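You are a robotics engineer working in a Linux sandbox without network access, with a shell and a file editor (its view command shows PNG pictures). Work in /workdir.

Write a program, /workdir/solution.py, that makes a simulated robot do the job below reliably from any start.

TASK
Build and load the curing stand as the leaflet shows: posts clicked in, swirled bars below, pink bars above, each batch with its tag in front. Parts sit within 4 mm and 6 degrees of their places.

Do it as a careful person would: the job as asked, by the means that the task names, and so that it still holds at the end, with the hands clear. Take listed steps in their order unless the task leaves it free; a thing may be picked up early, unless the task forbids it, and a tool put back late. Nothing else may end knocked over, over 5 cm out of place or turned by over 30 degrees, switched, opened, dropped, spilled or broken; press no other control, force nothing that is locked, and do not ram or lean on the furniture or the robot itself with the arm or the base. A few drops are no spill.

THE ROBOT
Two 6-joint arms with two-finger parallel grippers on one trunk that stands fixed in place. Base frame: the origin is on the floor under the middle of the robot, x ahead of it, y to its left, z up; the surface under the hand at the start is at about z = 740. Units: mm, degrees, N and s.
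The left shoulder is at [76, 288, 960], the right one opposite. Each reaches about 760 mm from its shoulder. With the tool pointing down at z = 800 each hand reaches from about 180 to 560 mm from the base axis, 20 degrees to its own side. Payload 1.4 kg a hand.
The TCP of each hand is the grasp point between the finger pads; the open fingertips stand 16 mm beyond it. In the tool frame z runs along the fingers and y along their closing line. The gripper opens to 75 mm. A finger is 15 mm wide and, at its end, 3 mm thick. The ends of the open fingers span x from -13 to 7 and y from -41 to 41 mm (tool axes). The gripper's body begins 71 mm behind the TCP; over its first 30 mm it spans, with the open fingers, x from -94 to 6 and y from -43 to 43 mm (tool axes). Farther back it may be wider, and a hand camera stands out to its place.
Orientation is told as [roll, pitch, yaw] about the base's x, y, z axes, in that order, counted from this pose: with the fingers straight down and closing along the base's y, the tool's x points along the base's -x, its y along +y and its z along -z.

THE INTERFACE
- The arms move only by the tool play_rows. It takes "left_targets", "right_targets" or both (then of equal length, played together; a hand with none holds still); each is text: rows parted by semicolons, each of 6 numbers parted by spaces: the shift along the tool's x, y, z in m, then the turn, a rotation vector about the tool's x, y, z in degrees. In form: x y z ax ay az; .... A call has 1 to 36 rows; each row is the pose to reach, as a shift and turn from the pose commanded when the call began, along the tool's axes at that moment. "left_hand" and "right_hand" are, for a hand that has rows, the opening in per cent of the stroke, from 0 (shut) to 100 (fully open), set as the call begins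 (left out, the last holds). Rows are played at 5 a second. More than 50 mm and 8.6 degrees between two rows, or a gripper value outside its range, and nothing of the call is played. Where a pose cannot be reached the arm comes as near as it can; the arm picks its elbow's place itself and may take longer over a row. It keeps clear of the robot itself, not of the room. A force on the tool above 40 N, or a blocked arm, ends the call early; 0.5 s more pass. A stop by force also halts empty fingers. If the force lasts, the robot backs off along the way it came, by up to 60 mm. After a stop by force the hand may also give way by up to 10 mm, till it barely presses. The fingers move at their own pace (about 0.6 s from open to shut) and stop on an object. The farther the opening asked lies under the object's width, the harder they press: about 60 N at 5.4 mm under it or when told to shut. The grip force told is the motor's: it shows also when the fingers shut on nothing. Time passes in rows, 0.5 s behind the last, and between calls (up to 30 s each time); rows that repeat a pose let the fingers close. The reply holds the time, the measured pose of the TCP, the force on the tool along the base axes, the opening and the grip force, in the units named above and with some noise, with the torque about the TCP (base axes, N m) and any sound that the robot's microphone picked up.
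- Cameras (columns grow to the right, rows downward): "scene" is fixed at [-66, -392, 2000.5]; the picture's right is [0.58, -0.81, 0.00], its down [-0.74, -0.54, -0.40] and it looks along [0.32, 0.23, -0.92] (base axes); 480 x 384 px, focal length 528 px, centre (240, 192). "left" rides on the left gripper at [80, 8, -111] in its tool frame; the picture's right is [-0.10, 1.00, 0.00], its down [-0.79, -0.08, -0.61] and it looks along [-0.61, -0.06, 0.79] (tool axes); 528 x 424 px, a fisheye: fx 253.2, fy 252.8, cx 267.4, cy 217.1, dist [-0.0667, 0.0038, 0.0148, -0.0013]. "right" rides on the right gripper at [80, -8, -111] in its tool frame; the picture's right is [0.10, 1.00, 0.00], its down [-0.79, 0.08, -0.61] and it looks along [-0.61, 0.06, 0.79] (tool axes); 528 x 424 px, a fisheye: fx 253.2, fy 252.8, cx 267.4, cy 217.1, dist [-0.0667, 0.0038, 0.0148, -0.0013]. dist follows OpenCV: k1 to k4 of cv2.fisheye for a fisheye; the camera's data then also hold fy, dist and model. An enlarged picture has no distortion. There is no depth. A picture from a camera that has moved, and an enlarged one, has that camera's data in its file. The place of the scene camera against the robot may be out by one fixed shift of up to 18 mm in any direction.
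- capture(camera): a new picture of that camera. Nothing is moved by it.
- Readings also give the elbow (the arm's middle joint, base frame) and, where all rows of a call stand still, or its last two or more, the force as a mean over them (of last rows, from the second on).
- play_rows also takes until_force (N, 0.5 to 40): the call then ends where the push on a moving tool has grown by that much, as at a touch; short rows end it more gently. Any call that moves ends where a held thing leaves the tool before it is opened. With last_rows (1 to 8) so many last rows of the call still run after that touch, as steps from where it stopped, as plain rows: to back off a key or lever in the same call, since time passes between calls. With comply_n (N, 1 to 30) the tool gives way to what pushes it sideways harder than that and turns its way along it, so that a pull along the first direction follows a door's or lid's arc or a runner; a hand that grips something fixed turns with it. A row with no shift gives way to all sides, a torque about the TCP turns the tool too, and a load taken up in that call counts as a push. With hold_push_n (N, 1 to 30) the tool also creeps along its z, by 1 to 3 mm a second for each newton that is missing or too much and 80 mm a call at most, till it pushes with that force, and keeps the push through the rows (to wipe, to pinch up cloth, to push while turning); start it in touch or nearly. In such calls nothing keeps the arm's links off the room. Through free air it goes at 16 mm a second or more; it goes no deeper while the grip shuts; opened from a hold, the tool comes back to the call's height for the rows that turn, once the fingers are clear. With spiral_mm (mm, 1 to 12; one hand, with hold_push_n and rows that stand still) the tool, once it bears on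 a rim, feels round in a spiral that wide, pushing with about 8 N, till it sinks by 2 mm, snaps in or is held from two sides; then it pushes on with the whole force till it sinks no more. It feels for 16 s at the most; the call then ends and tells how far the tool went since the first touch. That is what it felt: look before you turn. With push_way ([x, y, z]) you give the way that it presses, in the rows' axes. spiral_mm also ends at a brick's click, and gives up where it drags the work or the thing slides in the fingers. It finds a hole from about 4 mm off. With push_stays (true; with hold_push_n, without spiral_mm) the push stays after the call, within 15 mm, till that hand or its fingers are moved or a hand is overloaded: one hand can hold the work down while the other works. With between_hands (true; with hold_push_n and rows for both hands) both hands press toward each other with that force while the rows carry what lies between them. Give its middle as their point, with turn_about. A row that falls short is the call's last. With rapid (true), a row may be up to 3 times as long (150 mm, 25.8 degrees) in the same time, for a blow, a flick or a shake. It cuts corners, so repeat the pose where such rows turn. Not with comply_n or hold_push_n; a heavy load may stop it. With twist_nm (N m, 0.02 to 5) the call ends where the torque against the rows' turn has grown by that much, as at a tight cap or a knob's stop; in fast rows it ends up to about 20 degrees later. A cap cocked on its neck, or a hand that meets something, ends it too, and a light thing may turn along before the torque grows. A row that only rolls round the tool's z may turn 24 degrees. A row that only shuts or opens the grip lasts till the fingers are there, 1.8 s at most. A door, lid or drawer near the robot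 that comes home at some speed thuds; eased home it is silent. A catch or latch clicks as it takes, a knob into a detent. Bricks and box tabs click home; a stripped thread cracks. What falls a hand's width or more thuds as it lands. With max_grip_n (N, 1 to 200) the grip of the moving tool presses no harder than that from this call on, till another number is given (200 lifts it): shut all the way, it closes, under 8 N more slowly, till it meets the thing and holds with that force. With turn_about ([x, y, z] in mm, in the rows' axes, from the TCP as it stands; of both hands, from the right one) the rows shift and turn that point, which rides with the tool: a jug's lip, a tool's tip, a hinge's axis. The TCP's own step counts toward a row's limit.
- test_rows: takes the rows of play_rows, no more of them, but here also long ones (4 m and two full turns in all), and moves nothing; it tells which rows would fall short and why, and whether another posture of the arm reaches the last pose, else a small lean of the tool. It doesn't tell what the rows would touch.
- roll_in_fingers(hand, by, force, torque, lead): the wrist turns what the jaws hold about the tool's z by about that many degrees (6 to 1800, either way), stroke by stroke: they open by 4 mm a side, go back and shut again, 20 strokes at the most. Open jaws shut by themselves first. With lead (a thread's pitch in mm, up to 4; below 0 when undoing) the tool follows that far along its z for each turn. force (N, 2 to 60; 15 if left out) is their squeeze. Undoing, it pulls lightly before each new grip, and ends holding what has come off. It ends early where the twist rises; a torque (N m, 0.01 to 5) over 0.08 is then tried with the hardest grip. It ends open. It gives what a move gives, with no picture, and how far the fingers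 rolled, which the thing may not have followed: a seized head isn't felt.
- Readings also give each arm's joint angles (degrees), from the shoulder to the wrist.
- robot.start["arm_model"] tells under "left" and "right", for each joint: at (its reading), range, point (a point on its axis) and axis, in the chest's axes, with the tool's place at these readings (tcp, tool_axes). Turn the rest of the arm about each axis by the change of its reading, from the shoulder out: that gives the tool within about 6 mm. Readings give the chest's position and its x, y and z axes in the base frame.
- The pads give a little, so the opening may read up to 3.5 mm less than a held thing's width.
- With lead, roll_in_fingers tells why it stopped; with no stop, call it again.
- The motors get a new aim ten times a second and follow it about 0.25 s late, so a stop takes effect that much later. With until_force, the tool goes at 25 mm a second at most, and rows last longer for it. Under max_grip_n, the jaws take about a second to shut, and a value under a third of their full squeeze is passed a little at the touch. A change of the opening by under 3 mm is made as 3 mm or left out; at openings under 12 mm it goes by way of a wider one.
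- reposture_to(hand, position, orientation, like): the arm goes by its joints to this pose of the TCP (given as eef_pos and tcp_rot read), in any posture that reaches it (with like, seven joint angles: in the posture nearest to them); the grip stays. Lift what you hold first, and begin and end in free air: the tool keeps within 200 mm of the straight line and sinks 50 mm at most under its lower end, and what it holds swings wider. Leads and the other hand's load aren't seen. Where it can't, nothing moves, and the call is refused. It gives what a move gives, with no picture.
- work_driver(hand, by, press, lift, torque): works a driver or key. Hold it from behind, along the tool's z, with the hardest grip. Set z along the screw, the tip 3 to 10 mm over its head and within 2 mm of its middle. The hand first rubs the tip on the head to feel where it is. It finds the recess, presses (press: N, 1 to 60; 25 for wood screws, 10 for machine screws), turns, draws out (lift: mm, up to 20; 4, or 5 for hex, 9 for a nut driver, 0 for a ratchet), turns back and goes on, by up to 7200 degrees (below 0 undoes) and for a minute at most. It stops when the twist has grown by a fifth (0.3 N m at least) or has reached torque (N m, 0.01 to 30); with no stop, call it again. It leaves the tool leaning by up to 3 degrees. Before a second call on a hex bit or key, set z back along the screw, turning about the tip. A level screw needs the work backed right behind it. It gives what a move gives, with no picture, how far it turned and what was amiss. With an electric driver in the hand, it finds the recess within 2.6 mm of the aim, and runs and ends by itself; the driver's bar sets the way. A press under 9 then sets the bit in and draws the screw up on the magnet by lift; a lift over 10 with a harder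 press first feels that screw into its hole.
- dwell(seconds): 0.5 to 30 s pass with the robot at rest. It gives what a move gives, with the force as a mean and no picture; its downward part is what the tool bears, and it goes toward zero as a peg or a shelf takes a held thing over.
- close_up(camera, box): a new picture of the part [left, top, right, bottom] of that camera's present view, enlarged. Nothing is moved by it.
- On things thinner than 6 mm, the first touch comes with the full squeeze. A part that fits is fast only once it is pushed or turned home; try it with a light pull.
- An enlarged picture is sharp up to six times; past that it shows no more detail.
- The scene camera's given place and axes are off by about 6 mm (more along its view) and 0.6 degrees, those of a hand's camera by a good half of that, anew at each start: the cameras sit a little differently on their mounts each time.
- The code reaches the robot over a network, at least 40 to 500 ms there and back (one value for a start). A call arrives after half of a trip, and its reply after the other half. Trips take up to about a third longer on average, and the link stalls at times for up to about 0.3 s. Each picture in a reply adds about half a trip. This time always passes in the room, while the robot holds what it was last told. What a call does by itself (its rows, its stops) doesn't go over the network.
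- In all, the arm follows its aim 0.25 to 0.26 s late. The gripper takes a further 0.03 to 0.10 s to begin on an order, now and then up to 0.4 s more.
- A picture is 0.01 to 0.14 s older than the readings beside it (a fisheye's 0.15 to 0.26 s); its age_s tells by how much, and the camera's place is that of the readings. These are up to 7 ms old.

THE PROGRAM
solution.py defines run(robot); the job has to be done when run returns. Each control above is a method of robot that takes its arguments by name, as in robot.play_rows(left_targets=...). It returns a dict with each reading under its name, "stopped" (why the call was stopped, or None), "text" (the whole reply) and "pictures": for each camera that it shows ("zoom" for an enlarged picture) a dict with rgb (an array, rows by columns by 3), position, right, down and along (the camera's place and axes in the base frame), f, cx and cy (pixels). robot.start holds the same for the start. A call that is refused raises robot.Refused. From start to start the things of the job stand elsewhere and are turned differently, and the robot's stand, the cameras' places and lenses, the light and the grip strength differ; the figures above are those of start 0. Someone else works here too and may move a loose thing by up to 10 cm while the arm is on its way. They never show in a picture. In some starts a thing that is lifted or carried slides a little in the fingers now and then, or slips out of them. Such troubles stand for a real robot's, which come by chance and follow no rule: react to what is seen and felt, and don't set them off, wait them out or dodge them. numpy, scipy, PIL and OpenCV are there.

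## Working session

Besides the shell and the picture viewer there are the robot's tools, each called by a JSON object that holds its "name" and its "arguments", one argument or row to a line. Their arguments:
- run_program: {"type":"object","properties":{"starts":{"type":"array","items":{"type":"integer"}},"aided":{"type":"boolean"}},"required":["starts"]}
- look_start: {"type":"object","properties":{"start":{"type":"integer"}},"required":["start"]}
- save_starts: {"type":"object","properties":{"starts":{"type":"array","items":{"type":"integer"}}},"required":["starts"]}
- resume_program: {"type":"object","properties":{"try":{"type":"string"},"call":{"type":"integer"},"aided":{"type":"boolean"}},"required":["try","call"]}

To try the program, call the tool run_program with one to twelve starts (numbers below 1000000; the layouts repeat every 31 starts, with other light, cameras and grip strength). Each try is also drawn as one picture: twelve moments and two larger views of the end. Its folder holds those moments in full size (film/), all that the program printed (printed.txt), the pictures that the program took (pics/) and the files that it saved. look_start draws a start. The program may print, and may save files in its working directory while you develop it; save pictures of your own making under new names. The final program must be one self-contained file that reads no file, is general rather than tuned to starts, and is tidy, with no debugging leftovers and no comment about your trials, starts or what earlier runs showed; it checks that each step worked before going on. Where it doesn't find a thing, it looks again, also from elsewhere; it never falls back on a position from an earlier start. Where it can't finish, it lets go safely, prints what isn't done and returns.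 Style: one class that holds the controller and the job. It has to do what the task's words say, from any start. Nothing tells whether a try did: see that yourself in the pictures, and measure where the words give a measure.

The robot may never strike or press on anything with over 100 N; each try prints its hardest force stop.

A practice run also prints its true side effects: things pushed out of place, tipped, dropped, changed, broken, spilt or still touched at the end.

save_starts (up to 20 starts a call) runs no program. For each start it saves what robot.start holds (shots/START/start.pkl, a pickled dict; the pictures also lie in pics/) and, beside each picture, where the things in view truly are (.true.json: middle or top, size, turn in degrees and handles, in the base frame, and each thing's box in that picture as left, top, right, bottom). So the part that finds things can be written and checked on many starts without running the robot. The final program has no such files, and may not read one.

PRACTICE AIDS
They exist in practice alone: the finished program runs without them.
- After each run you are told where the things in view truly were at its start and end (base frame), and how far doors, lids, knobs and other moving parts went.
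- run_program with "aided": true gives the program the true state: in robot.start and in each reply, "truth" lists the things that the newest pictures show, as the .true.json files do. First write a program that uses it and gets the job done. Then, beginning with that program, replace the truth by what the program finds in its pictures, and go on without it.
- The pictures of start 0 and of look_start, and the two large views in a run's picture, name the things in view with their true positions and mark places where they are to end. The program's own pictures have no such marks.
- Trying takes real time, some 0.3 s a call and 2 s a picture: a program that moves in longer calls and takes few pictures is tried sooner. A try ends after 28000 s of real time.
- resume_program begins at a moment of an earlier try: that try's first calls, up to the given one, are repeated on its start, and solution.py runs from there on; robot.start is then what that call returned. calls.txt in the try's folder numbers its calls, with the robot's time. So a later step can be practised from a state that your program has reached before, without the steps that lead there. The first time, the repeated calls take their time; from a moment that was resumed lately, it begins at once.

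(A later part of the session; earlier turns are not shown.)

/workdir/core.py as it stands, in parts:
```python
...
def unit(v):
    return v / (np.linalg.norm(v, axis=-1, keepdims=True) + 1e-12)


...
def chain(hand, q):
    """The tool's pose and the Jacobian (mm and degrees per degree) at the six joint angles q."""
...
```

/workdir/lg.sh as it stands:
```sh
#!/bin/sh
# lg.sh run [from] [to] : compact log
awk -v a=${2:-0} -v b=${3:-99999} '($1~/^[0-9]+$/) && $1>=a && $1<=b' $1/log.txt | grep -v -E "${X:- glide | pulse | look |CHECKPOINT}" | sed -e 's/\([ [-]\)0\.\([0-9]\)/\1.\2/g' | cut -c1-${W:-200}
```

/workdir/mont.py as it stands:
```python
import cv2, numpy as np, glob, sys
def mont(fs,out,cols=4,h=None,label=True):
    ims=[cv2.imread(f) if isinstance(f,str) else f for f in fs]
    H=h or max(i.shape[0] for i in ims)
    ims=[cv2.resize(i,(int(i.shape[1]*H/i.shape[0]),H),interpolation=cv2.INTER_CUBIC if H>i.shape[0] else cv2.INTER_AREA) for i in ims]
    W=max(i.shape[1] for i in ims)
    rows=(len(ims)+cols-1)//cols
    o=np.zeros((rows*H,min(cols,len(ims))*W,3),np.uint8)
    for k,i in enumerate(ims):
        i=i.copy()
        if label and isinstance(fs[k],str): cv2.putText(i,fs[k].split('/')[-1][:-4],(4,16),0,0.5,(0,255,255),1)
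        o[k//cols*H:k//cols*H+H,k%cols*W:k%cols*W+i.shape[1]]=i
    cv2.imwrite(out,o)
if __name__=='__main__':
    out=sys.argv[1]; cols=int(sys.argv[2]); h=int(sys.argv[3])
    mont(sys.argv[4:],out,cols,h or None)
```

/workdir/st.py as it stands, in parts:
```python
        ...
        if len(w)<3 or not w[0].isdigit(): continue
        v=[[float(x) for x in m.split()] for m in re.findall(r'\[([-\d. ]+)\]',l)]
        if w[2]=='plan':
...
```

{"name": "run_program", "arguments": {
  "starts": [66,67,68,70,71,64],
  "aided": true
}}

```text
start 66: the program ran to its end; ended at 1171 s after 682 calls; force stops 0; side effects: none; picture: runs/036_start66/film.png
truly, at the start (base frame, mm): bottom slatted shelf middle [417.0, 76.0, 748.0], turned -94.0 degrees; green-ended shelf middle [245.0, 84.0, 748.0], turned -89.0 degrees; swirled soap bar middle [201.0, 346.0, 770.0], turned -86.0 degrees; swirled soap bar middle [253.0, 367.0, 770.0], turned -88.0 degrees; swirled soap bar middle [340.0, 316.0, 770.0], turned -94.0 degrees; swirled soap bar middle [392.0, 358.0, 770.0], turned -83.0 degrees; swirled soap bar middle [459.0, 361.0, 770.0], turned -98.0 degrees; swirled soap bar middle [519.0, 352.0, 770.0], turned -85.0 degrees; batch tag middle [544.0, 212.0, 764.0], turned -93.0 degrees; rose clay soap bar middle [213.0, -150.0, 770.0], turned -86.0 degrees; rose clay soap bar middle [273.0, -226.0, 770.0], turned -84.0 degrees; rose clay soap bar middle [325.0, -175.0, 770.0], turned -90.0 degrees; rose clay soap bar middle [389.0, -185.0, 770.0], turned -70.0 degrees; rose clay soap bar middle [455.0, -212.0, 770.0], turned -101.0 degrees; rose clay soap bar middle [545.0, -199.0, 770.0], turned -103.0 degrees; batch tag middle [532.0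, -57.0, 764.0], turned -93.0 degrees
truly, at the end (base frame, mm): bottom slatted shelf middle [417.0, 75.0, 748.0], turned -94.0 degrees; green-ended shelf middle [417.0, 75.0, 851.0], turned -95.0 degrees; swirled soap bar middle [433.0, 195.0, 778.0], turned 175.0 degrees; swirled soap bar middle [416.0, -44.0, 778.0], turned -4.0 degrees; swirled soap bar middle [419.0, 4.0, 778.0], turned -4.0 degrees; swirled soap bar middle [424.0, 50.0, 778.0], turned -4.0 degrees; swirled soap bar middle [426.0, 100.0, 778.0], turned 176.0 degrees; swirled soap bar middle [431.0, 147.0, 778.0], turned -4.0 degrees; batch tag middle [361.0, 80.0, 763.0], turned -94.0 degrees; rose clay soap bar middle [434.0, 193.0, 880.0], turned -4.0 degrees; rose clay soap bar middle [431.0, 146.0, 880.0], turned -4.0 degrees; rose clay soap bar middle [427.0, 99.0, 880.0], turned -4.0 degrees; rose clay soap bar middle [424.0, 52.0, 880.0], turned 176.0 degrees; rose clay soap bar middle [420.0, 2.0, 880.0], turned 176.0 degrees; rose clay soap bar middle [415.0, -47.0, 880.0], turned 176.0 degrees; batch tag middle [361.0, 79.0, 865.0], turned -95.0 degrees
The stand is built and loaded.

start 67: the program ran to its end; ended at 967 s after 678 calls; force stops 0; side effects: none; picture: runs/036_start67/film.png
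truly, at the start (base frame, mm): bottom slatted shelf middle [415.0, -74.0, 748.0], turned -87.0 degrees; green-ended shelf middle [241.0, -55.0, 748.0], turned -90.0 degrees; swirled soap bar middle [206.0, 215.0, 770.0], turned -107.0 degrees; swirled soap bar middle [270.0, 175.0, 770.0], turned -88.0 degrees; swirled soap bar middle [327.0, 211.0, 770.0], turned -77.0 degrees; swirled soap bar middle [389.0, 211.0, 770.0], turned -93.0 degrees; swirled soap bar middle [458.0, 203.0, 770.0], turned -84.0 degrees; swirled soap bar middle [540.0, 148.0, 770.0], turned -85.0 degrees; batch tag middle [531.0, 52.0, 764.0], turned -89.0 degrees; rose clay soap bar middle [207.0, -312.0, 770.0], turned -98.0 degrees; rose clay soap bar middle [257.0, -355.0, 770.0], turned -91.0 degrees; rose clay soap bar middle [323.0, -336.0, 770.0], turned -80.0 degrees; rose clay soap bar middle [404.0, -325.0, 770.0], turned -94.0 degrees; rose clay soap bar middle [461.0, -348.0, 770.0], turned -85.0 degrees; rose clay soap bar middle [594.0, -321.0, 770.0], turned -102.0 degrees; batch tag middle [534.0, -218.0, 764.0], turned -89.0 degrees
truly, at the end (base frame, mm): bottom slatted shelf middle [414.0, -74.0, 748.0], turned -88.0 degrees; green-ended shelf middle [241.0, -55.0, 748.0], turned -90.0 degrees; swirled soap bar middle [424.0, -97.0, 778.0], turned 3.0 degrees; swirled soap bar middle [429.0, -194.0, 778.0], turned -177.0 degrees; swirled soap bar middle [425.0, -146.0, 778.0], turned -178.0 degrees; swirled soap bar middle [421.0, -50.0, 778.0], turned 2.0 degrees; swirled soap bar middle [420.0, -2.0, 778.0], turned 2.0 degrees; swirled soap bar middle [420.0, 45.0, 778.0], turned 2.0 degrees; batch tag middle [357.0, -78.0, 763.0], turned -87.0 degrees;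 rose clay soap bar middle [207.0, -312.0, 770.0], turned -98.0 degrees; rose clay soap bar middle [257.0, -355.0, 770.0], turned -91.0 degrees; rose clay soap bar middle [323.0, -336.0, 770.0], turned -80.0 degrees; rose clay soap bar middle [404.0, -325.0, 770.0], turned -94.0 degrees; rose clay soap bar middle [461.0, -348.0, 770.0], turned -85.0 degrees; rose clay soap bar middle [594.0, -321.0, 770.0], turned -102.0 degrees; batch tag middle [322.0, 172.0, 741.0], turned -90.0 degrees
Stopped because the rose tag was not found again. Not in place: post (4), green shelf (1), pink bar (6), rose tag (1).

start 68: the program ran to its end; ended at 1263 s after 730 calls; force stops 0; side effects: none; picture: runs/036_start68/film.png
truly, at the start (base frame, mm): bottom slatted shelf middle [444.0, 89.0, 748.0], turned -86.0 degrees; green-ended shelf middle [252.0, 69.0, 748.0], turned -95.0 degrees; swirled soap bar middle [214.0, 338.0, 770.0], turned -87.0 degrees; swirled soap bar middle [275.0, 323.0, 770.0], turned -74.0 degrees; swirled soap bar middle [334.0, 329.0, 770.0], turned -85.0 degrees; swirled soap bar middle [392.0, 320.0, 770.0], turned -89.0 degrees; swirled soap bar middle [456.0, 353.0, 770.0], turned -102.0 degrees; swirled soap bar middle [566.0, 311.0, 770.0], turned -98.0 degrees; batch tag middle [562.0, 180.0, 764.0], turned -89.0 degrees; rose clay soap bar middle [193.0, -220.0, 770.0], turned -76.0 degrees; rose clay soap bar middle [258.0, -175.0, 770.0], turned -93.0 degrees; rose clay soap bar middle [336.0, -174.0, 770.0], turned -85.0 degrees; rose clay soap bar middle [393.0, -205.0, 770.0], turned -91.0 degrees; rose clay soap bar middle [453.0, -186.0, 770.0], turned -107.0 degrees; rose clay soap bar middle [526.0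, -187.0, 770.0], turned -87.0 degrees; batch tag middle [568.0, -90.0, 764.0], turned -89.0 degrees
truly, at the end (base frame, mm): bottom slatted shelf middle [442.0, 89.0, 748.0], turned -86.0 degrees; green-ended shelf middle [442.0, 89.0, 851.0], turned -87.0 degrees; swirled soap bar middle [456.0, -30.0, 778.0], turned -176.0 degrees; swirled soap bar middle [454.0, 18.0, 778.0], turned 4.0 degrees; swirled soap bar middle [453.0, 64.0, 778.0], turned -176.0 degrees; swirled soap bar middle [450.0, 113.0, 778.0], turned 4.0 degrees; swirled soap bar middle [445.0, 162.0, 778.0], turned -177.0 degrees; swirled soap bar middle [443.0, 209.0, 778.0], turned -176.0 degrees; batch tag middle [385.0, 86.0, 763.0], turned -87.0 degrees; rose clay soap bar middle [458.0, -31.0, 880.0], turned -177.0 degrees; rose clay soap bar middle [441.0, 209.0, 880.0], turned 4.0 degrees; rose clay soap bar middle [445.0, 162.0, 880.0], turned 4.0 degrees; rose clay soap bar middle [448.0, 113.0, 880.0], turned -176.0 degrees; rose clay soap bar middle [452.0, 65.0, 880.0], turned -176.0 degrees; rose clay soap bar middle [454.0, 17.0, 880.0], turned -176.0 degrees; batch tag middle [385.0, 85.0, 865.0], turned -87.0 degrees
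The stand is built and loaded.

start 70: the program ran to its end; ended at 1259 s after 739 calls; force stops 0; side effects: none; picture: runs/036_start70/film.png
truly, at the start (base frame, mm): bottom slatted shelf middle [422.0, 80.0, 748.0], turned -91.0 degrees; green-ended shelf middle [240.0, 82.0, 748.0], turned -91.0 degrees; swirled soap bar middle [210.0, 319.0, 770.0], turned -78.0 degrees; swirled soap bar middle [266.0, 348.0, 770.0], turned -87.0 degrees; swirled soap bar middle [322.0, 323.0, 770.0], turned -83.0 degrees; swirled soap bar middle [401.0, 369.0, 770.0], turned -88.0 degrees; swirled soap bar middle [450.0, 326.0, 770.0], turned -86.0 degrees; swirled soap bar middle [525.0, 343.0, 770.0], turned -100.0 degrees; batch tag middle [558.0, 203.0, 764.0], turned -96.0 degrees; rose clay soap bar middle [207.0, -153.0, 770.0], turned -101.0 degrees; rose clay soap bar middle [263.0, -180.0, 770.0], turned -90.0 degrees; rose clay soap bar middle [327.0, -212.0, 770.0], turned -100.0 degrees; rose clay soap bar middle [396.0, -187.0, 770.0], turned -91.0 degrees; rose clay soap bar middle [457.0, -193.0, 770.0], turned -86.0 degrees; rose clay soap bar middle [529.0, -164.0, 770.0], turned -56.0 degrees; batch tag middle [530.0, -65.0, 764.0], turned -96.0 degrees
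truly, at the end (base frame, mm): bottom slatted shelf middle [421.0, 79.0, 748.0], turned -92.0 degrees; green-ended shelf middle [421.0, 79.0, 851.0], turned -92.0 degrees; swirled soap bar middle [427.0, 8.0, 778.0], turned 178.0 degrees; swirled soap bar middle [426.0, -41.0, 778.0], turned -2.0 degrees; swirled soap bar middle [429.0, 56.0, 778.0], turned -2.0 degrees; swirled soap bar middle [430.0, 103.0, 778.0], turned -2.0 degrees; swirled soap bar middle [431.0, 153.0, 778.0], turned -2.0 degrees; swirled soap bar middle [433.0, 198.0, 778.0], turned 179.0 degrees; batch tag middle [364.0, 81.0, 763.0], turned -91.0 degrees; rose clay soap bar middle [432.0, 150.0, 880.0], turned -2.0 degrees; rose clay soap bar middle [433.0, 198.0, 880.0], turned -1.0 degrees; rose clay soap bar middle [431.0, 103.0, 880.0], turned -1.0 degrees; rose clay soap bar middle [429.0, 54.0, 880.0], turned 179.0 degrees; rose clay soap bar middle [427.0, 7.0, 880.0], turned 179.0 degrees; rose clay soap bar middle [427.0, -42.0, 880.0], turned -2.0 degrees; batch tag middle [365.0, 81.0, 865.0], turned -92.0 degrees
The stand is built and loaded.

start 71: the program ran to its end; ended at 262 s after 108 calls; force stops 0; side effects: none; picture: runs/036_start71/film.png
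truly, at the start (base frame, mm): bottom slatted shelf middle [470.0, -122.0, 748.0], turned -89.0 degrees; green-ended shelf middle [285.0, -132.0, 748.0], turned -89.0 degrees; swirled soap bar middle [267.0, 124.0, 770.0], turned -101.0 degrees; swirled soap bar middle [330.0, 137.0, 770.0], turned -82.0 degrees; swirled soap bar middle [380.0, 111.0, 770.0], turned -92.0 degrees; swirled soap bar middle [434.0, 165.0, 770.0], turned -90.0 degrees; swirled soap bar middle [492.0, 130.0, 770.0], turned -103.0 degrees; swirled soap bar middle [590.0, 153.0, 770.0], turned -91.0 degrees; batch tag middle [607.0, 32.0, 764.0], turned -96.0 degrees; rose clay soap bar middle [246.0, -363.0, 770.0], turned -98.0 degrees; rose clay soap bar middle [323.0, -402.0, 770.0], turned -77.0 degrees; rose clay soap bar middle [386.0, -363.0, 770.0], turned -96.0 degrees; rose clay soap bar middle [451.0, -382.0, 770.0], turned -92.0 degrees; rose clay soap bar middle [511.0, -398.0, 770.0], turned -89.0 degrees; rose clay soap bar middle [626.0, -367.0, 770.0], turned -107.0 degrees; batch tag middle [578.0, -237.0, 764.0], turned -96.0 degrees
truly, at the end (base frame, mm): bottom slatted shelf middle [470.0, -122.0, 748.0], turned -89.0 degrees; green-ended shelf middle [285.0, -132.0, 748.0], turned -89.0 degrees; swirled soap bar middle [480.0, -242.0, 778.0], turned -179.0 degrees; swirled soap bar middle [330.0, 143.0, 754.0], turned -93.0 degrees; swirled soap bar middle [381.0, 111.0, 770.0], turned -93.0 degrees; swirled soap bar middle [434.0, 165.0, 770.0], turned -90.0 degrees; swirled soap bar middle [492.0, 130.0, 770.0], turned -103.0 degrees; swirled soap bar middle [590.0, 153.0, 770.0], turned -91.0 degrees; batch tag middle [607.0, 32.0, 764.0], turned -96.0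 degrees; rose clay soap bar middle [246.0, -363.0, 770.0], turned -98.0 degrees; rose clay soap bar middle [323.0, -402.0, 770.0], turned -77.0 degrees; rose clay soap bar middle [386.0, -363.0, 770.0], turned -96.0 degrees; rose clay soap bar middle [451.0, -382.0, 770.0], turned -92.0 degrees; rose clay soap bar middle [511.0, -398.0, 770.0], turned -89.0 degrees; rose clay soap bar middle [626.0, -367.0, 770.0], turned -107.0 degrees; batch tag middle [578.0, -237.0, 764.0], turned -96.0 degrees
Stopped because a swirled bar was not found. Not in place: swirled bar (5), swirl tag (1), post (4), green shelf (1), pink bar (6), rose tag (1).

start 64: the program ran to its end; ended at 615 s after 308 calls; force stops 0; side effects: none; picture: runs/036_start64/film.png
truly, at the start (base frame, mm): bottom slatted shelf middle [415.0, -20.0, 748.0], turned -90.0 degrees; green-ended shelf middle [267.0, -7.0, 748.0], turned -90.0 degrees; swirled soap bar middle [199.0, 224.0, 770.0], turned -78.0 degrees; swirled soap bar middle [279.0, 245.0, 770.0], turned -85.0 degrees; swirled soap bar middle [339.0, 235.0, 770.0], turned -92.0 degrees; swirled soap bar middle [395.0, 262.0, 770.0], turned -81.0 degrees; swirled soap bar middle [450.0, 240.0, 770.0], turned -95.0 degrees; swirled soap bar middle [562.0, 241.0, 770.0], turned -77.0 degrees; batch tag middle [525.0, 100.0, 764.0], turned -87.0 degrees; rose clay soap bar middle [200.0, -275.0, 770.0], turned -95.0 degrees; rose clay soap bar middle [278.0, -255.0, 770.0], turned -85.0 degrees; rose clay soap bar middle [338.0, -300.0, 770.0], turned -92.0 degrees; rose clay soap bar middle [397.0, -304.0, 770.0], turned -86.0 degrees; rose clay soap bar middle [450.0, -297.0, 770.0], turned -87.0 degrees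; rose clay soap bar middle [519.0, -273.0, 770.0], turned -93.0 degrees; batch tag middle [537.0, -170.0, 764.0], turned -87.0 degrees
truly, at the end (base frame, mm): bottom slatted shelf middle [414.0, -20.0, 748.0], turned -90.0 degrees; green-ended shelf middle [267.0, -7.0, 748.0], turned -90.0 degrees; swirled soap bar middle [422.0, 102.0, 778.0], turned 0.0 degrees; swirled soap bar middle [422.0, -141.0, 778.0], turned 180.0 degrees; swirled soap bar middle [423.0, -91.0, 778.0], turned 1.0 degrees; swirled soap bar middle [422.0, -43.0, 778.0], turned 0.0 degrees; swirled soap bar middle [423.0, 5.0, 778.0], turned -180.0 degrees; swirled soap bar middle [421.0, 53.0, 778.0], turned 0.0 degrees; batch tag middle [357.0, -20.0, 763.0], turned -89.0 degrees; rose clay soap bar middle [200.0, -275.0, 770.0], turned -95.0 degrees; rose clay soap bar middle [278.0, -255.0, 770.0], turned -85.0 degrees; rose clay soap bar middle [338.0, -300.0, 770.0], turned -92.0 degrees; rose clay soap bar middle [397.0, -304.0, 770.0], turned -86.0 degrees; rose clay soap bar middle [450.0, -297.0, 770.0], turned -87.0 degrees; rose clay soap bar middle [519.0, -273.0, 770.0], turned -93.0 degrees; batch tag middle [353.0, 224.0, 741.0], turned -89.0 degrees
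Stopped because the rose tag was not found again. Not in place: post (4), green shelf (1), pink bar (6), rose tag (1).
```

```bash
cd /workdir; for s in 67 64 66 68 70; do echo == $s; n=$(grep -n "plan rose" runs/036_start$s/log.txt | head -1 | cut -d: -f2 | cut -d' ' -f1); m=$(grep -E "TRUTH free" runs/036_start$s/log.txt | head -1 | cut -d' ' -f1); W=190 sh lg.sh runs/036_start$s $n $((m+1)) | head -24; done
```

```text
== 67
639 874 result swirl tag [-.08 -.52 1.21 -.16 -.38 .94] .98
639 874 plan rose tag 20 right turn 0 0 tilt 20.00 lean 0 at [.00 -8.0 13.0] open 19 spare 8
643 891 follow rose tag 20 [-.30 .16 .01 -.00 .16 -.26] 1.00
643 891 trim right .5x [-.63 -.61 -1.29 .01 -.13 .75] st [.00 -.15 -.21 -.20 .15 -.08]
645 895 trim right 1.7y 1.0x [.90 -.39 .71 -.69 -.17 -.39] st [.00 -.15 -.21 -.20 .09 -.08]
645 895 at grasp [.91 -.47 .69 -.72 -.17 -.35]
646 898 closed 2.70 14.50
651 912 trim right 3.4r* .8x [3.0 -.27 -.62 .01 -.04 -.01] st [-.10 -.25 -.31 -.30 -.00 -.17]
658 921 trim right 3.5z* 1.8z* 1.9z* 1.9z* 1.9z* 1.8z* [2.27 1.28 2.58 .60 -.28 .03] st [.37 .22 -.33 -.02 -.00 .08]
658 921 stand [2.34 1.48 4.1 .60 -.28 .03] [.00 .70 -.60]
660 924 cage 7.20 [2.24 1.38 4.2 .60 -.28 .03]
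662 928 cage 2.30 [2.76 1.39 4.2 .60 -.28 -.07]
664 931 cage 6.80 [2.05 1.68 3.9 .60 -.28 .03]
664 931 TRUTH held [336.0 172.0 758.0] tilt 3 [740.0 776.0] believed [327.1 168.1 761.9] pitch .27 roll .61
667 934 result rose tag [2.31 .24 .03 .00 -.71 -.11] .35
667 934 TRUTH free [322.0 172.0 741.0] tilt 90 [740.0 743.0] believed [327.1 168.2 758.0] pitch .03 roll -.01
667 934 TROUBLE the rose tag is not seen in its place
== 64
266 510 result swirl tag [.40 .51 .32 -.18 .20 .34] 1.00
266 510 plan rose tag 20 right turn 0 0 tilt 40.00 lean 0 at [.00 -8.0 13.0] open 19 spare 8
271 529 follow rose tag 20 [1.82 -.20 -.02 -.01 .26 -2.45] .62
271 529 follow rose tag 20 [2.15 -.73 -.07 .01 .75 -3.7] .66
271 529 plan rose tag 20 right turn 0 0 tilt 40.00 lean 0 at [.00 -8.0 13.0] open 19 spare 8
273 532 follow rose tag 20 [.99 -.13 -.00 .00 -.66 -1.83] .79
273 532 follow rose tag 20 [1.02 -.72 .04 .23 -.98 -2.04] .80
273 532 trim right .9w [.49 -1.31 1.69 -.33 .73 1.59] st [.21 .09 -.01 .10 .02 .02]
277 540 trim right 2.0y* 2.8x* 1.9x .5z [.12 -.45 1.10 -.03 -.07 -.11] st [.22 .23 -.01 -.07 .02 -.00]
277 540 at grasp [.13 -.44 1.08 -.03 -.07 -.11]
278 542 closed 2.30 23.30
286 562 trim right 6.1z* 3.1z* 2.5z* 2.4z* .9z [-.60 2.00 1.38 .27 -.05 .35] st [.07 .28 -.16 -.16 .05 .21]
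288 564 trim right 4.4z* .3z [-.14 -.09 .40 -.12 .05 .03] st [.05 .33 -.22 -.22 .05 .21]
288 564 stand [-.16 -.13 1.90 -.12 .05 .03] [1.80 1.70 -.10]
290 568 cage 6.90 [-.77 .27 1.80 -.12 .05 .13]
292 572 cage 2.30 [-.96 .37 1.80 -.12 .05 .13]
294 575 cage 6.70 [-.96 .16 1.70 -.12 .05 .13]
294 575 TRUTH held [337.0 223.0 758.0] tilt 3 [740.0 776.0] believed [324.1 219.5 759.7] pitch -.05 roll -.12
297 579 result rose tag [1.97 .16 .27 .04 3.8 1.92] .25
297 579 TRUTH free [353.0 224.0 741.0] tilt 90 [740.0 743.0] believed [324.0 219.5 758.0] pitch .00 roll -.00
297 579 TROUBLE the rose tag is not seen in its place
== 66
238 413 result swirl tag [-.84 .36 -.13 .01 -.24 -.08] 1.00
238 413 plan rose tag 20 right turn 0 0 tilt 30.00 lean 0 at [.00 -8.0 13.0] open 19 spare 8
242 429 follow rose tag 20 [-.54 -.01 .00 .01 .38 .03] .95
244 432 trim right 1.9x* 1.8y* .6y [-.38 -.95 -.91 .22 -.31 -.03] st [.07 .25 .10 .20 -.05 .12]
249 438 trim right 1.8x 2.4y* 3.4x* 1.3y .8y [.04 -.76 .41 .10 -.33 -.08] st [.07 .25 .20 .28 -.00 .12]
249 438 at grasp [.03 -.77 .45 .10 -.33 -.08]
250 441 closed 2.70 13.60
255 453 trim right 7.5z* 1.5p* .1z [.19 .01 -.10 .00 -.03 .09] st [.10 .09 .10 .08 .12 .12]
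257 455 trim right 4.9z* .3x [1.19 .12 -.20 .15 -.13 .10] st [.10 -.01 .04 -.02 .12 .12]
257 455 stand [1.20 .19 1.38 .14 -.12 .11] [-.40 1.70 -4.0]
259 458 cage 7.40 [-.70 -.05 .80 .10 .47 .11]
261 461 cage 2.40 [-.09 .17 .94 .02 .37 .16]
263 464 cage 6.90 [.20 .38 1.14 .03 .37 .16]
263 464 TRUTH held [353.0 -293.0 758.0] tilt 0 [740.0 776.0] believed [362.3 -286.9 759.1] pitch -.03 roll -.37
266 467 result rose tag [.38 .43 .72 -.41 .68 .12] .93
266 467 TRUTH free [353.0 -293.0 758.0] tilt 0 [740.0 776.0] believed [362.2 -286.7 757.9] pitch .00 roll -.04
266 467 plan post 6 left turn -14.48 -5.63 tilt 15.00 lean 0 at [.00 .00 68.0] open 32 spare 8
== 68
234 363 result swirl tag [-1.15 .84 .34 .53 -1.07 -1.37] .98
234 363 plan rose tag 20 right turn 0 0 tilt 10.00 lean -9 at [.00 -8.0 13.0] open 13 spare 4
238 380 follow rose tag 20 [.18 -.04 -.00 .00 -.05 .10] .99
247 391 trim right 2.0z* 1.9z* 1.7y* 1.7x* 1.8x* 1.7x* 1.8y* 2.4x* 1.4x .8x [1.21 .76 1.34 -.05 -.42 -.08] st [.13 .05 -.20 .08 -.05 -.01]
248 393 BLOCKED [11.8 7.2 15.6 2.33 -2.85 .21]
249 395 trim right .2z [-.04 .08 .59 .04 -.13 -.22] st [.13 .05 -.20 .08 -.05 -.01]
250 396 BLOCKED [5.4 4.0 15.3 1.20 -2.03 .26]
251 398 trim right .8z [-.54 -.22 -2.41 -.17 .06 -.18] st [.13 .05 -.20 .08 -.05 -.01]
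252 400 BLOCKED [5.4 4.7 15.0 1.59 -1.82 .17]
253 402 TROUBLE the fingers do not pass the rose tag
256 409 plan rose tag 20 right turn 0 0 tilt 10.00 lean -9 at [.00 -8.0 13.0] open 13 spare 4
259 419 follow rose tag 20 [2.38 1.15 .05 -.13 5.3 .25] .95
259 419 plan rose tag 20 right turn 0 0 tilt 10.00 lean -12 at [.00 -8.0 13.0] open 23 spare 4
261 423 follow rose tag 20 [-.58 .10 .06 -.06 2.26 -.07] .98
261 423 plan rose tag 20 right turn 0 0 tilt 10.00 lean -12 at [.00 -8.0 13.0] open 19 spare 2
264 430 follow rose tag 20 [-.02 .00 .00 .00 .00 .01] .00
264 430 follow rose tag 20 [-.17 .02 .02 .01 .02 .07] .00
264 430 TROUBLE the rose tag is not where it was
267 437 plan rose tag 20 right turn 0 0 tilt 10.00 lean -12 at [.00 -8.0 13.0] open 19 spare 2
270 447 follow rose tag 20 [-.02 -.39 -.01 .04 .77 .46] .98
270 447 plan rose tag 20 right turn 0 0 tilt 20.00 lean -15 at [.00 -8.0 13.0] open 19 spare 4
272 452 follow rose tag 20 [.00 .00 .00 -.00 .00 -.00] .00
272 452 follow rose tag 20 [.00 .00 .00 .00 -.00 .00] .00
272 452 TROUBLE the rose tag is not where it was
== 70
260 428 result swirl tag [.34 .57 .51 -.08 .32 .11] 1.00
260 428 plan rose tag 20 right turn 0 0 tilt 20.00 lean 0 at [.00 -8.0 13.0] open 19 spare 8
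264 444 follow rose tag 20 [-1.37 .33 .01 -.03 -.26 .19] .96
268 449 trim right 1.9x* 2.9y* 2.8x* 1.0x 1.0x [1.40 -.41 -.04 -.29 -.45 -.03] st [.14 .15 -.28 -.22 -.05 -.01]
271 454 trim right 1.2x 1.1x .8x [.76 .18 1.31 .00 -.25 .04] st [.14 .15 -.28 -.03 -.03 -.01]
271 454 at grasp [.77 .18 1.26 .00 -.25 .05]
272 456 closed 2.50 13.60
276 467 trim right 6.3z* .7p [-.96 1.01 .26 .21 .47 -.03] st [.14 .05 -.27 -.13 -.03 -.11]
278 469 trim right 4.1z* .4p [-.74 .71 .28 .08 .30 .07] st [.14 -.05 -.32 -.23 -.03 -.14]
278 469 stand [-.83 .74 1.75 .08 .29 .07] [.10 -.30 -.50]
280 471 cage 7.20 [-.73 .74 1.85 .08 .29 .07]
282 474 cage 2.50 [-.73 .65 1.85 .08 .29 .07]
284 477 cage 7.00 [-.63 1.06 1.95 .08 .29 .17]
284 477 TRUTH held [386.0 -289.0 758.0] tilt 0 [740.0 776.0] believed [380.1 -289.4 759.9] pitch -.08 roll -.29
287 480 result rose tag [-.09 .32 .04 -.79 -.02 -.01] .94
287 480 TRUTH free [386.0 -289.0 758.0] tilt 0 [740.0 776.0] believed [379.8 -289.6 758.0] pitch .02 roll .01
287 480 plan post 6 left turn -11.98 -7.97 tilt 15.00 lean 0 at [.00 .00 68.0] open 32 spare 8
```

```bash
cd /workdir && W=200 sh lg.sh runs/036_start71 45 108 | head -50
```

```text
47 113 trim right 2.2z* 1.1y 1.1x .5z [.50 -.27 -1.62 .34 .84 -.28] st [.15 .06 -.10 -.03 -.01 .00]
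48 115 trim right .6z [.25 -.43 -1.13 -.12 -.04 .52] st [.15 .06 -.10 -.03 -.01 .00]
48 115 at grasp [.24 -.46 -1.14 -.11 -.03 .52]
49 118 closed 27.70 30.40
51 118 foot .66 -.00
54 128 grip swirled bar [-.17 -.01 .20 .04 .02 -.05] .94
54 128 miss [2.06 -1.45 -8.8 -.10 .32 -.09]
57 133 trim right 3.5z* 2.1x* 2.1y .7y [.69 .73 1.03 -.21 -.04 .13] st [.05 -.08 .00 -.06 .06 .00]
58 133 grip swirled bar [-.01 .11 .03 .22 -.21 -.11] .94
58 133 miss [-.52 1.62 -.49 .03 .19 .39]
59 135 trim right 2.3y .8y [.50 -.91 .46 .46 -.15 .21] st [.05 -.08 .00 -.06 .06 -.10]
60 135 grip swirled bar [.04 -.04 .00 .00 -.04 .02] .94
60 135 miss [-.44 .30 -.46 -.34 .18 -.31]
62 137 grip swirled bar [-.02 .02 .03 .04 .00 -.05] .94
62 137 in [-2.76 -.68 -6.7 .22 .84 .32] seen [-1.81 -.74 -5.9 .27 .72 .33] [-4.2 -1.00 .10]
63 139 down [-.46 .39 -1.12 .25 .25 .02] [.80 -1.00 2.40]
64 139 grip swirled bar [.05 -.04 -.04 .02 -.04 -.03] .93
64 139 seen [.49 -.36 -.08 .38 .06 -.02]
67 144 result swirled bar [-.50 -.46 -.14 -.05 -.75 -.29] .94
67 144 plan swirled bar 10 right turn 180 0 tilt 20.00 lean 0 at [.00 .00 13.0] open 38 spare 8
69 152 follow swirled bar 10 [-1.50 .63 .28 -.07 .06 -.16] .94
69 152 follow swirled bar 7 [-.76 1.67 -.25 -.19 .31 -.17] .95
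70 153 trim right 2.1x* 1.0x [-1.45 -.77 .07 -.11 .10 -.22] st [-.00 -.08 .00 -.16 .06 -.20]
73 158 trim right 6.8x* 2.4x* .9x [-.92 -.05 -.77 -.24 .02 .15] st [-.07 -.06 .02 -.23 .05 -.20]
73 158 at grasp [-.90 -.06 -.75 -.24 .02 .15]
74 161 closed .00 40.40
76 165 TROUBLE the fingers missed the swirled bar
83 184 refound swirled bar .57 [3.8 2.91 4.7 5.8 -4.3 -4.4]
85 193 refound swirled bar .54 [.71 2.00 1.79 3.2 -.32 1.58]
87 202 refound swirled bar .53 [-1.05 4.5 .92 5.0 3.0 2.39]
94 229 bar swirled bar .93 [426.5 167.3] -89.97
94 229 bar swirled bar .92 [582.2 156.5] -91.24
94 229 bar swirled bar .89 [373.2 113.8] -92.50
94 229 bar swirled bar .85 [484.3 132.9] 76.93
106 252 GIVEUP a swirled bar was not found
```

```bash
cd /workdir && X="CHECKPOINT" W=230 sh lg.sh runs/036_start71 67 76; ls runs/036_start71/*.jpg | tail -22 | xargs -n1 basename | tr '\n' ' '; sed -n '69,76p' runs/036_start71/calls.txt | cut -c1-200; python3 mont.py v/m.jpg 2 520 runs/036_start71/o0069.jpg runs/036_start71/o0079.jpg
```

```text
67 144 look right [465.8 -239.3 833.7] jump [-.36 -.05 -.52 .07 .06 -.05] b1.00 g1.00 r1.00
67 144 result swirled bar [-.50 -.46 -.14 -.05 -.75 -.29] .94
67 144 plan swirled bar 10 right turn 180 0 tilt 20.00 lean 0 at [.00 .00 13.0] open 38 spare 8
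68 152 glide right [-.99 -.43 .04 -.03 -.34 .45] q [57.4 53.5 60.3 49.8 12.6 41.3] [-.13 .37 -.73 .52 .15 -.30] [1.00 1.00 1.00 -1.00 1.00 1.00]
69 152 look right [325.6 130.6 826.9] jump [2.36 -2.16 -1.93 -.02 -.04 .01] g1.00
69 152 follow swirled bar 10 [-1.50 .63 .28 -.07 .06 -.16] .94
69 152 follow swirled bar 7 [-.76 1.67 -.25 -.19 .31 -.17] .95
70 153   pulse [.37 .00 -.50 .33 .00 -1.07] [.50 -.10 -.50 .70 -.10 -1.30]
70 153 trim right 2.1x* 1.0x [-1.45 -.77 .07 -.11 .10 -.22] st [-.00 -.08 .00 -.16 .06 -.20]
71 156 glide right [6.8 -2.35 -1.67 -.05 -.42 -.33] q [57.9 56.2 64.3 42.9 12.4 40.5] [.61 -.40 .32 .19 .31 -.47] [-1.00 1.00 1.00 -1.00 1.00 1.00]
72 157   pulse [.64 -.34 .24 .22 .28 -.39] [.90 -.30 .20 .40 .30 -.40]
73 158   pulse [-.28 .00 .00 .00 .00 .00] [-.20 .00 .00 .00 -.10 .00]
73 158 trim right 6.8x* 2.4x* .9x [-.92 -.05 -.77 -.24 .02 .15] st [-.07 -.06 .02 -.23 .05 -.20]
73 158 at grasp [-.90 -.06 -.75 -.24 .02 .15]
74 161 closed .00 40.40
76 165 glide right [-.95 -2.57 -1.93 -.68 .47 -.35] q [57.9 53.3 60.0 50.1 12.4 40.5] [.11 -.26 .02 -.57 .01 .24] [-1.00 -1.00 -1.00 1.00 1.00 -1.00]
76 165 TROUBLE the fingers missed the swirled bar
o0050.jpg o0054.jpg o0058.jpg o0060.jpg o0062.jpg o0064.jpg o0067.jpg o0069.jpg o0079.jpg o0081.jpg o0083.jpg o0085.jpg o0087.jpg o0090.jpg o0092.jpg o0094.jpg o0096.jpg o0098.jpg o0100.jpg o0102.jpg o0104.jpg o0106.jpg 69 151.8 s capture
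70 153.4 s play_rows
71 155.5 s play_rows
72 156.8 s play_rows
73 158.1 s play_rows
74 161.4 s play_rows
75 163.1 s play_rows
76 165.3 s play_rows
```

View /workdir/v/m.jpg

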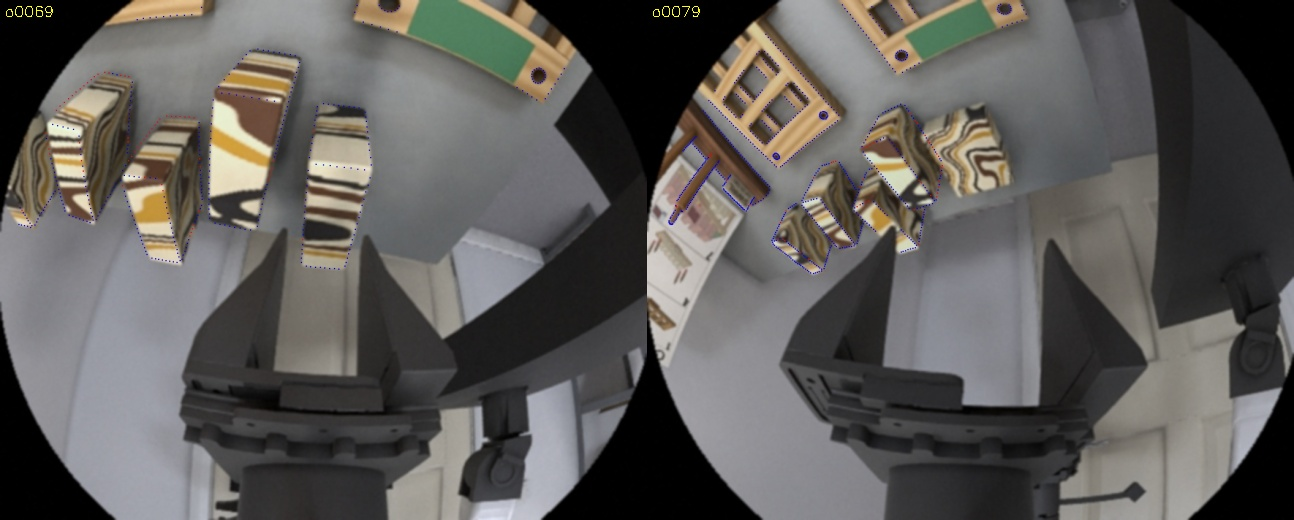

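```bash
cd /workdir && cat > desc.py <<'EOF'
import re,glob,sys,numpy as np
from core import *
np.set_printoptions(precision=2,suppress=True,linewidth=200)
R=[]
for f in sorted(sum([glob.glob('runs/%s_*/log.txt'%r) for r in sys.argv[1:]],[])):
    q={}; st=None
    for l in open(f):
        w=l.split()
        if len(w)<3: continue
        v=[np.array([float(x) for x in m.split()]) for m in re.findall(r'\[([-\d. ]+)\]',l)]
        if w[2]=='plan': st='plan'; kind=w[3][:4]+(w[4][0] if not w[4].isdigit() else ''); op=float(w[w.index('open')+1])
        if w[2]=='pulse': q[h]=q[h]+v[1]
        if w[2]=='trim' and st=='plan': st='trimmed'; pre=v[0]
        if w[2]=='glide':
            h=w[3]
            if st=='trimmed':
                T=chain(h,v[1])[0]; R.append((f[5:16],w[0],kind,op,v[0][:3]@T[:3,1],v[0][:3]@unit(np.cross(T[:3,1],[0,0,1])),v[0][2],v[1]-q[h],v[2],v[3],pre[:3]@T[:3,1],v[1])); st=None
            q[h]=v[1]-v[2]
e=np.array([r[4] for r in R]); print(len(R),'across sd',e.std(),'abs pct',np.percentile(abs(e),[50,80,90,95,99]),'pre sd',np.std([r[10] for r in R]))
for r in R:
    if abs(r[4])>3.3: print(r[0],r[1],r[2],r[3],'across %.1f along %.1f z %.1f'%r[4:7],'need',r[7],'err',r[8],r[9].astype(int))
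need,err,sense=(np.array([r[k] for r in R]) for k in (7,8,9)); ok=np.array([r[6]<5 for r in R])
for j in range(6):
    for lo,hi in ((0,.15),(.15,.3),(.3,.6),(.6,2),(2,99)):
        m=ok&(abs(need[:,j])>=lo)&(abs(need[:,j])<hi)
        if m.sum()>3: x=(err[:,j]*np.where(sense[:,j],sense[:,j],1))[m]; print('J%d'%(j+1),lo,hi,m.sum(),'mean %.2f sd %.2f min %.2f max %.2f'%(x.mean(),x.std(),x.min(),x.max()))
EOF
python3 desc.py 033 034 035 036
```

```text
260 across sd 1.7988463996824977 abs pct [0.8  1.68 2.25 2.93 5.4 ] pre sd 0.8250628545461282
033_start35 29 swirb 44.0 across 11.1 along 0.8 z 23.6 need [ -0.2    8.28   4.68 -13.07  -0.06   0.07] err [ 0.15  3.2   3.3  -9.4  -0.29  0.08] [-1  1  1 -1 -1  1]
033_start36 527 post 32.0 across -3.5 along 0.4 z 1.9 need [ -0.31   2.21   9.71 -11.73   0.37  -0.01] err [ 0.44  0.1   0.27 -0.25 -0.23 -0.01] [-1  1  1 -1  1  0]
033_start39 381 roset 63.0 across -3.5 along -3.1 z -3.4 need [-0.33  3.76  0.87 -4.08  1.09  0.32] err [ 0.07 -0.08 -0.54 -0.22 -0.02 -0.04] [-1  1  1 -1  1  1]
035_start35 174 swirb 44.0 across -4.3 along -0.2 z -0.6 need [ -0.34   8.76   4.56 -13.42  -0.12   0.17] err [-0.09 -0.97  0.97  0.1   0.17  0.16] [-1  1  1 -1 -1  1]
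035_start36 28 swirb 44.0 across -4.3 along -1.8 z -0.0 need [-0.25  2.98  3.7  -7.18  0.4   0.09] err [ 0.4  -0.17  0.34 -0.38  0.16 -0.51] [-1  1  1 -1  1  1]
035_start40 143 swirb 44.0 across 3.7 along 0.3 z -2.2 need [ 0.    3.05  4.28 -7.05  0.42 -0.26] err [-0.03  0.24 -0.96  0.23  0.09  0.1 ] [-1  1  1 -1  1 -1]
036_start68 248 roset 13.0 across -14.6 along 7.3 z 16.9 need [-0.06  2.32  3.7  -5.66  0.2   0.11] err [ 0.2   1.43  0.38  1.74 -1.1  -0.18] [-1  1  1 -1  1  1]
036_start68 282 roset 23.0 across -4.8 along 2.7 z 3.2 need [-0.13  1.41  4.77 -6.48  0.03 -0.1 ] err [ 0.22 -0.05  0.84  0.36 -0.9  -0.08] [-1  1  1 -1  0  0]
036_start68 654 pinkb 41.0 across 4.5 along -0.1 z -0.2 need [ -0.36   9.     4.25 -13.49  -0.11   0.36] err [ 0.64 -0.27 -0.27 -0.48 -0.19  0.1 ] [-1  1  1 -1 -1  1]
036_start71 71 swirb 38.0 across -6.2 along -3.5 z -1.7 need [-0.13  3.17  3.77 -7.08  0.05  0.2 ] err [ 0.61 -0.4   0.32  0.19  0.31 -0.47] [-1  1  1 -1  1  1]
J1 0 0.15 149 mean -0.10 sd 0.15 min -0.96 max 0.22
J1 0.15 0.3 66 mean -0.12 sd 0.15 min -0.60 max 0.22
J1 0.3 0.6 35 mean -0.11 sd 0.22 min -0.64 max 0.20
J1 0.6 2 4 mean -0.28 sd 0.17 min -0.46 max -0.01
J2 0.6 2 21 mean 0.01 sd 0.33 min -0.54 max 1.05
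J2 2 99 233 mean 0.02 sd 0.28 min -0.97 max 0.66
J3 0.6 2 15 mean -0.04 sd 0.52 min -1.27 max 0.66
J3 2 99 238 mean 0.04 sd 0.41 min -2.33 max 1.30
J4 2 99 254 mean 0.07 sd 0.33 min -0.88 max 1.11
J5 0 0.15 117 mean -0.03 sd 0.14 min -0.90 max 0.31
J5 0.15 0.3 63 mean -0.07 sd 0.17 min -0.48 max 0.25
J5 0.3 0.6 40 mean -0.02 sd 0.21 min -0.49 max 0.36
J5 0.6 2 34 mean -0.02 sd 0.18 min -0.53 max 0.35
J6 0 0.15 124 mean -0.12 sd 0.19 min -0.86 max 0.18
J6 0.15 0.3 65 mean -0.09 sd 0.19 min -0.53 max 0.22
J6 0.3 0.6 42 mean -0.09 sd 0.27 min -0.70 max 0.38
J6 0.6 2 22 mean -0.14 sd 0.33 min -0.88 max 0.44
```

```bash
cd /workdir && grep -E "^(648|649|650|651|652|667) " runs/036_start67/log.txt | grep -E "look|glide" | cut -c1-220;  grep -E "^(28[0-9]|297) " runs/036_start64/log.txt | grep -E "look|glide" | cut -c1-220; ls runs/036_start64/o02[89]*.jpg runs/036_start67/o06[456]*.jpg | tr '\n' ' '; K=zzz python3 st.py runs/036_start67 | head -30 | cut -c1-250;  python3 mont.py v/m.jpg 2 520 runs/036_start64/o0287.jpg runs/036_start67/o0652.jpg
```

```text
649 910 glide right [-4.0 -4.2 -10.8 -2.30 0.85 -0.37] q [59.6 59.2 57.5 43.8 10.8 29.4] [-0.31 -2.08 1.91 -2.14 0.60 0.43] [1.00 1.00 1.00 -1.00 -1.00 -1.00]
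650 910 look right [320.9 146.2 780.3] jump [-0.32 -0.88 -0.98 -0.08 -0.08 0.28] b1.00 g1.00
652 912 look right [327.4 151.6 782.3] jump [-0.58 0.61 -0.64 0.00 -0.09 0.03] b1.00 g1.00
667 934 look right [327.3 151.6 812.9] jump [-0.83 0.03 -1.08 0.06 0.02 -0.05] b1.00 g1.00
281 555 glide right [-2.23 0.57 0.14 -0.62 -0.21 -0.39] q [58.6 54.7 72.7 13.3 22.2 28.8] [-0.42 -0.01 0.35 -0.69 0.90 0.37] [1.00 1.00 1.00 -1.00 -1.00 -1.00]
282 555 look right [323.7 203.5 790.9] jump [0.74 -0.29 1.20 -0.27 -0.41 0.27] b1.00 g1.00
287 562 look right [323.2 205.3 781.5] jump [-1.29 0.11 -1.24 -0.16 -0.06 -0.05] b1.00 g1.00
297 579 look right [324.4 200.7 803.0] jump [-0.64 -0.45 -1.31 0.02 0.06 -0.07] b1.00 g1.00
runs/036_start64/o0282.jpg runs/036_start64/o0287.jpg runs/036_start64/o0297.jpg runs/036_start67/o0643.jpg runs/036_start67/o0650.jpg runs/036_start67/o0652.jpg runs/036_start67/o0667.jpg runs/036_start67
 187 swirt19L t20 t515 L56 p272 | in -0.8,0.2,-1 1.6,-0.3,0 0.6,-0.7,-0 1.5,-1.2,1 -0.4,-0.3,0 1.2,-0.4,0 0.6,-1.4,2 -0.5,-0.5,-2 -0.1,-0.5,-1 0.5,-0.0,-0 0.8,-0.3,2 -0.3,-0.1,-2 1.2,-0.9,0 0.9,-1.1,2 0.4,0.7,-4 | dn 2 -1 | res -0,-1,1 0.98 TROUBLE t
 639 roset20R t20 t93 L8 p8 | in  | dn  | res 2,0,0 0.35 TROUBLE the rose tag is not seen in its
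```

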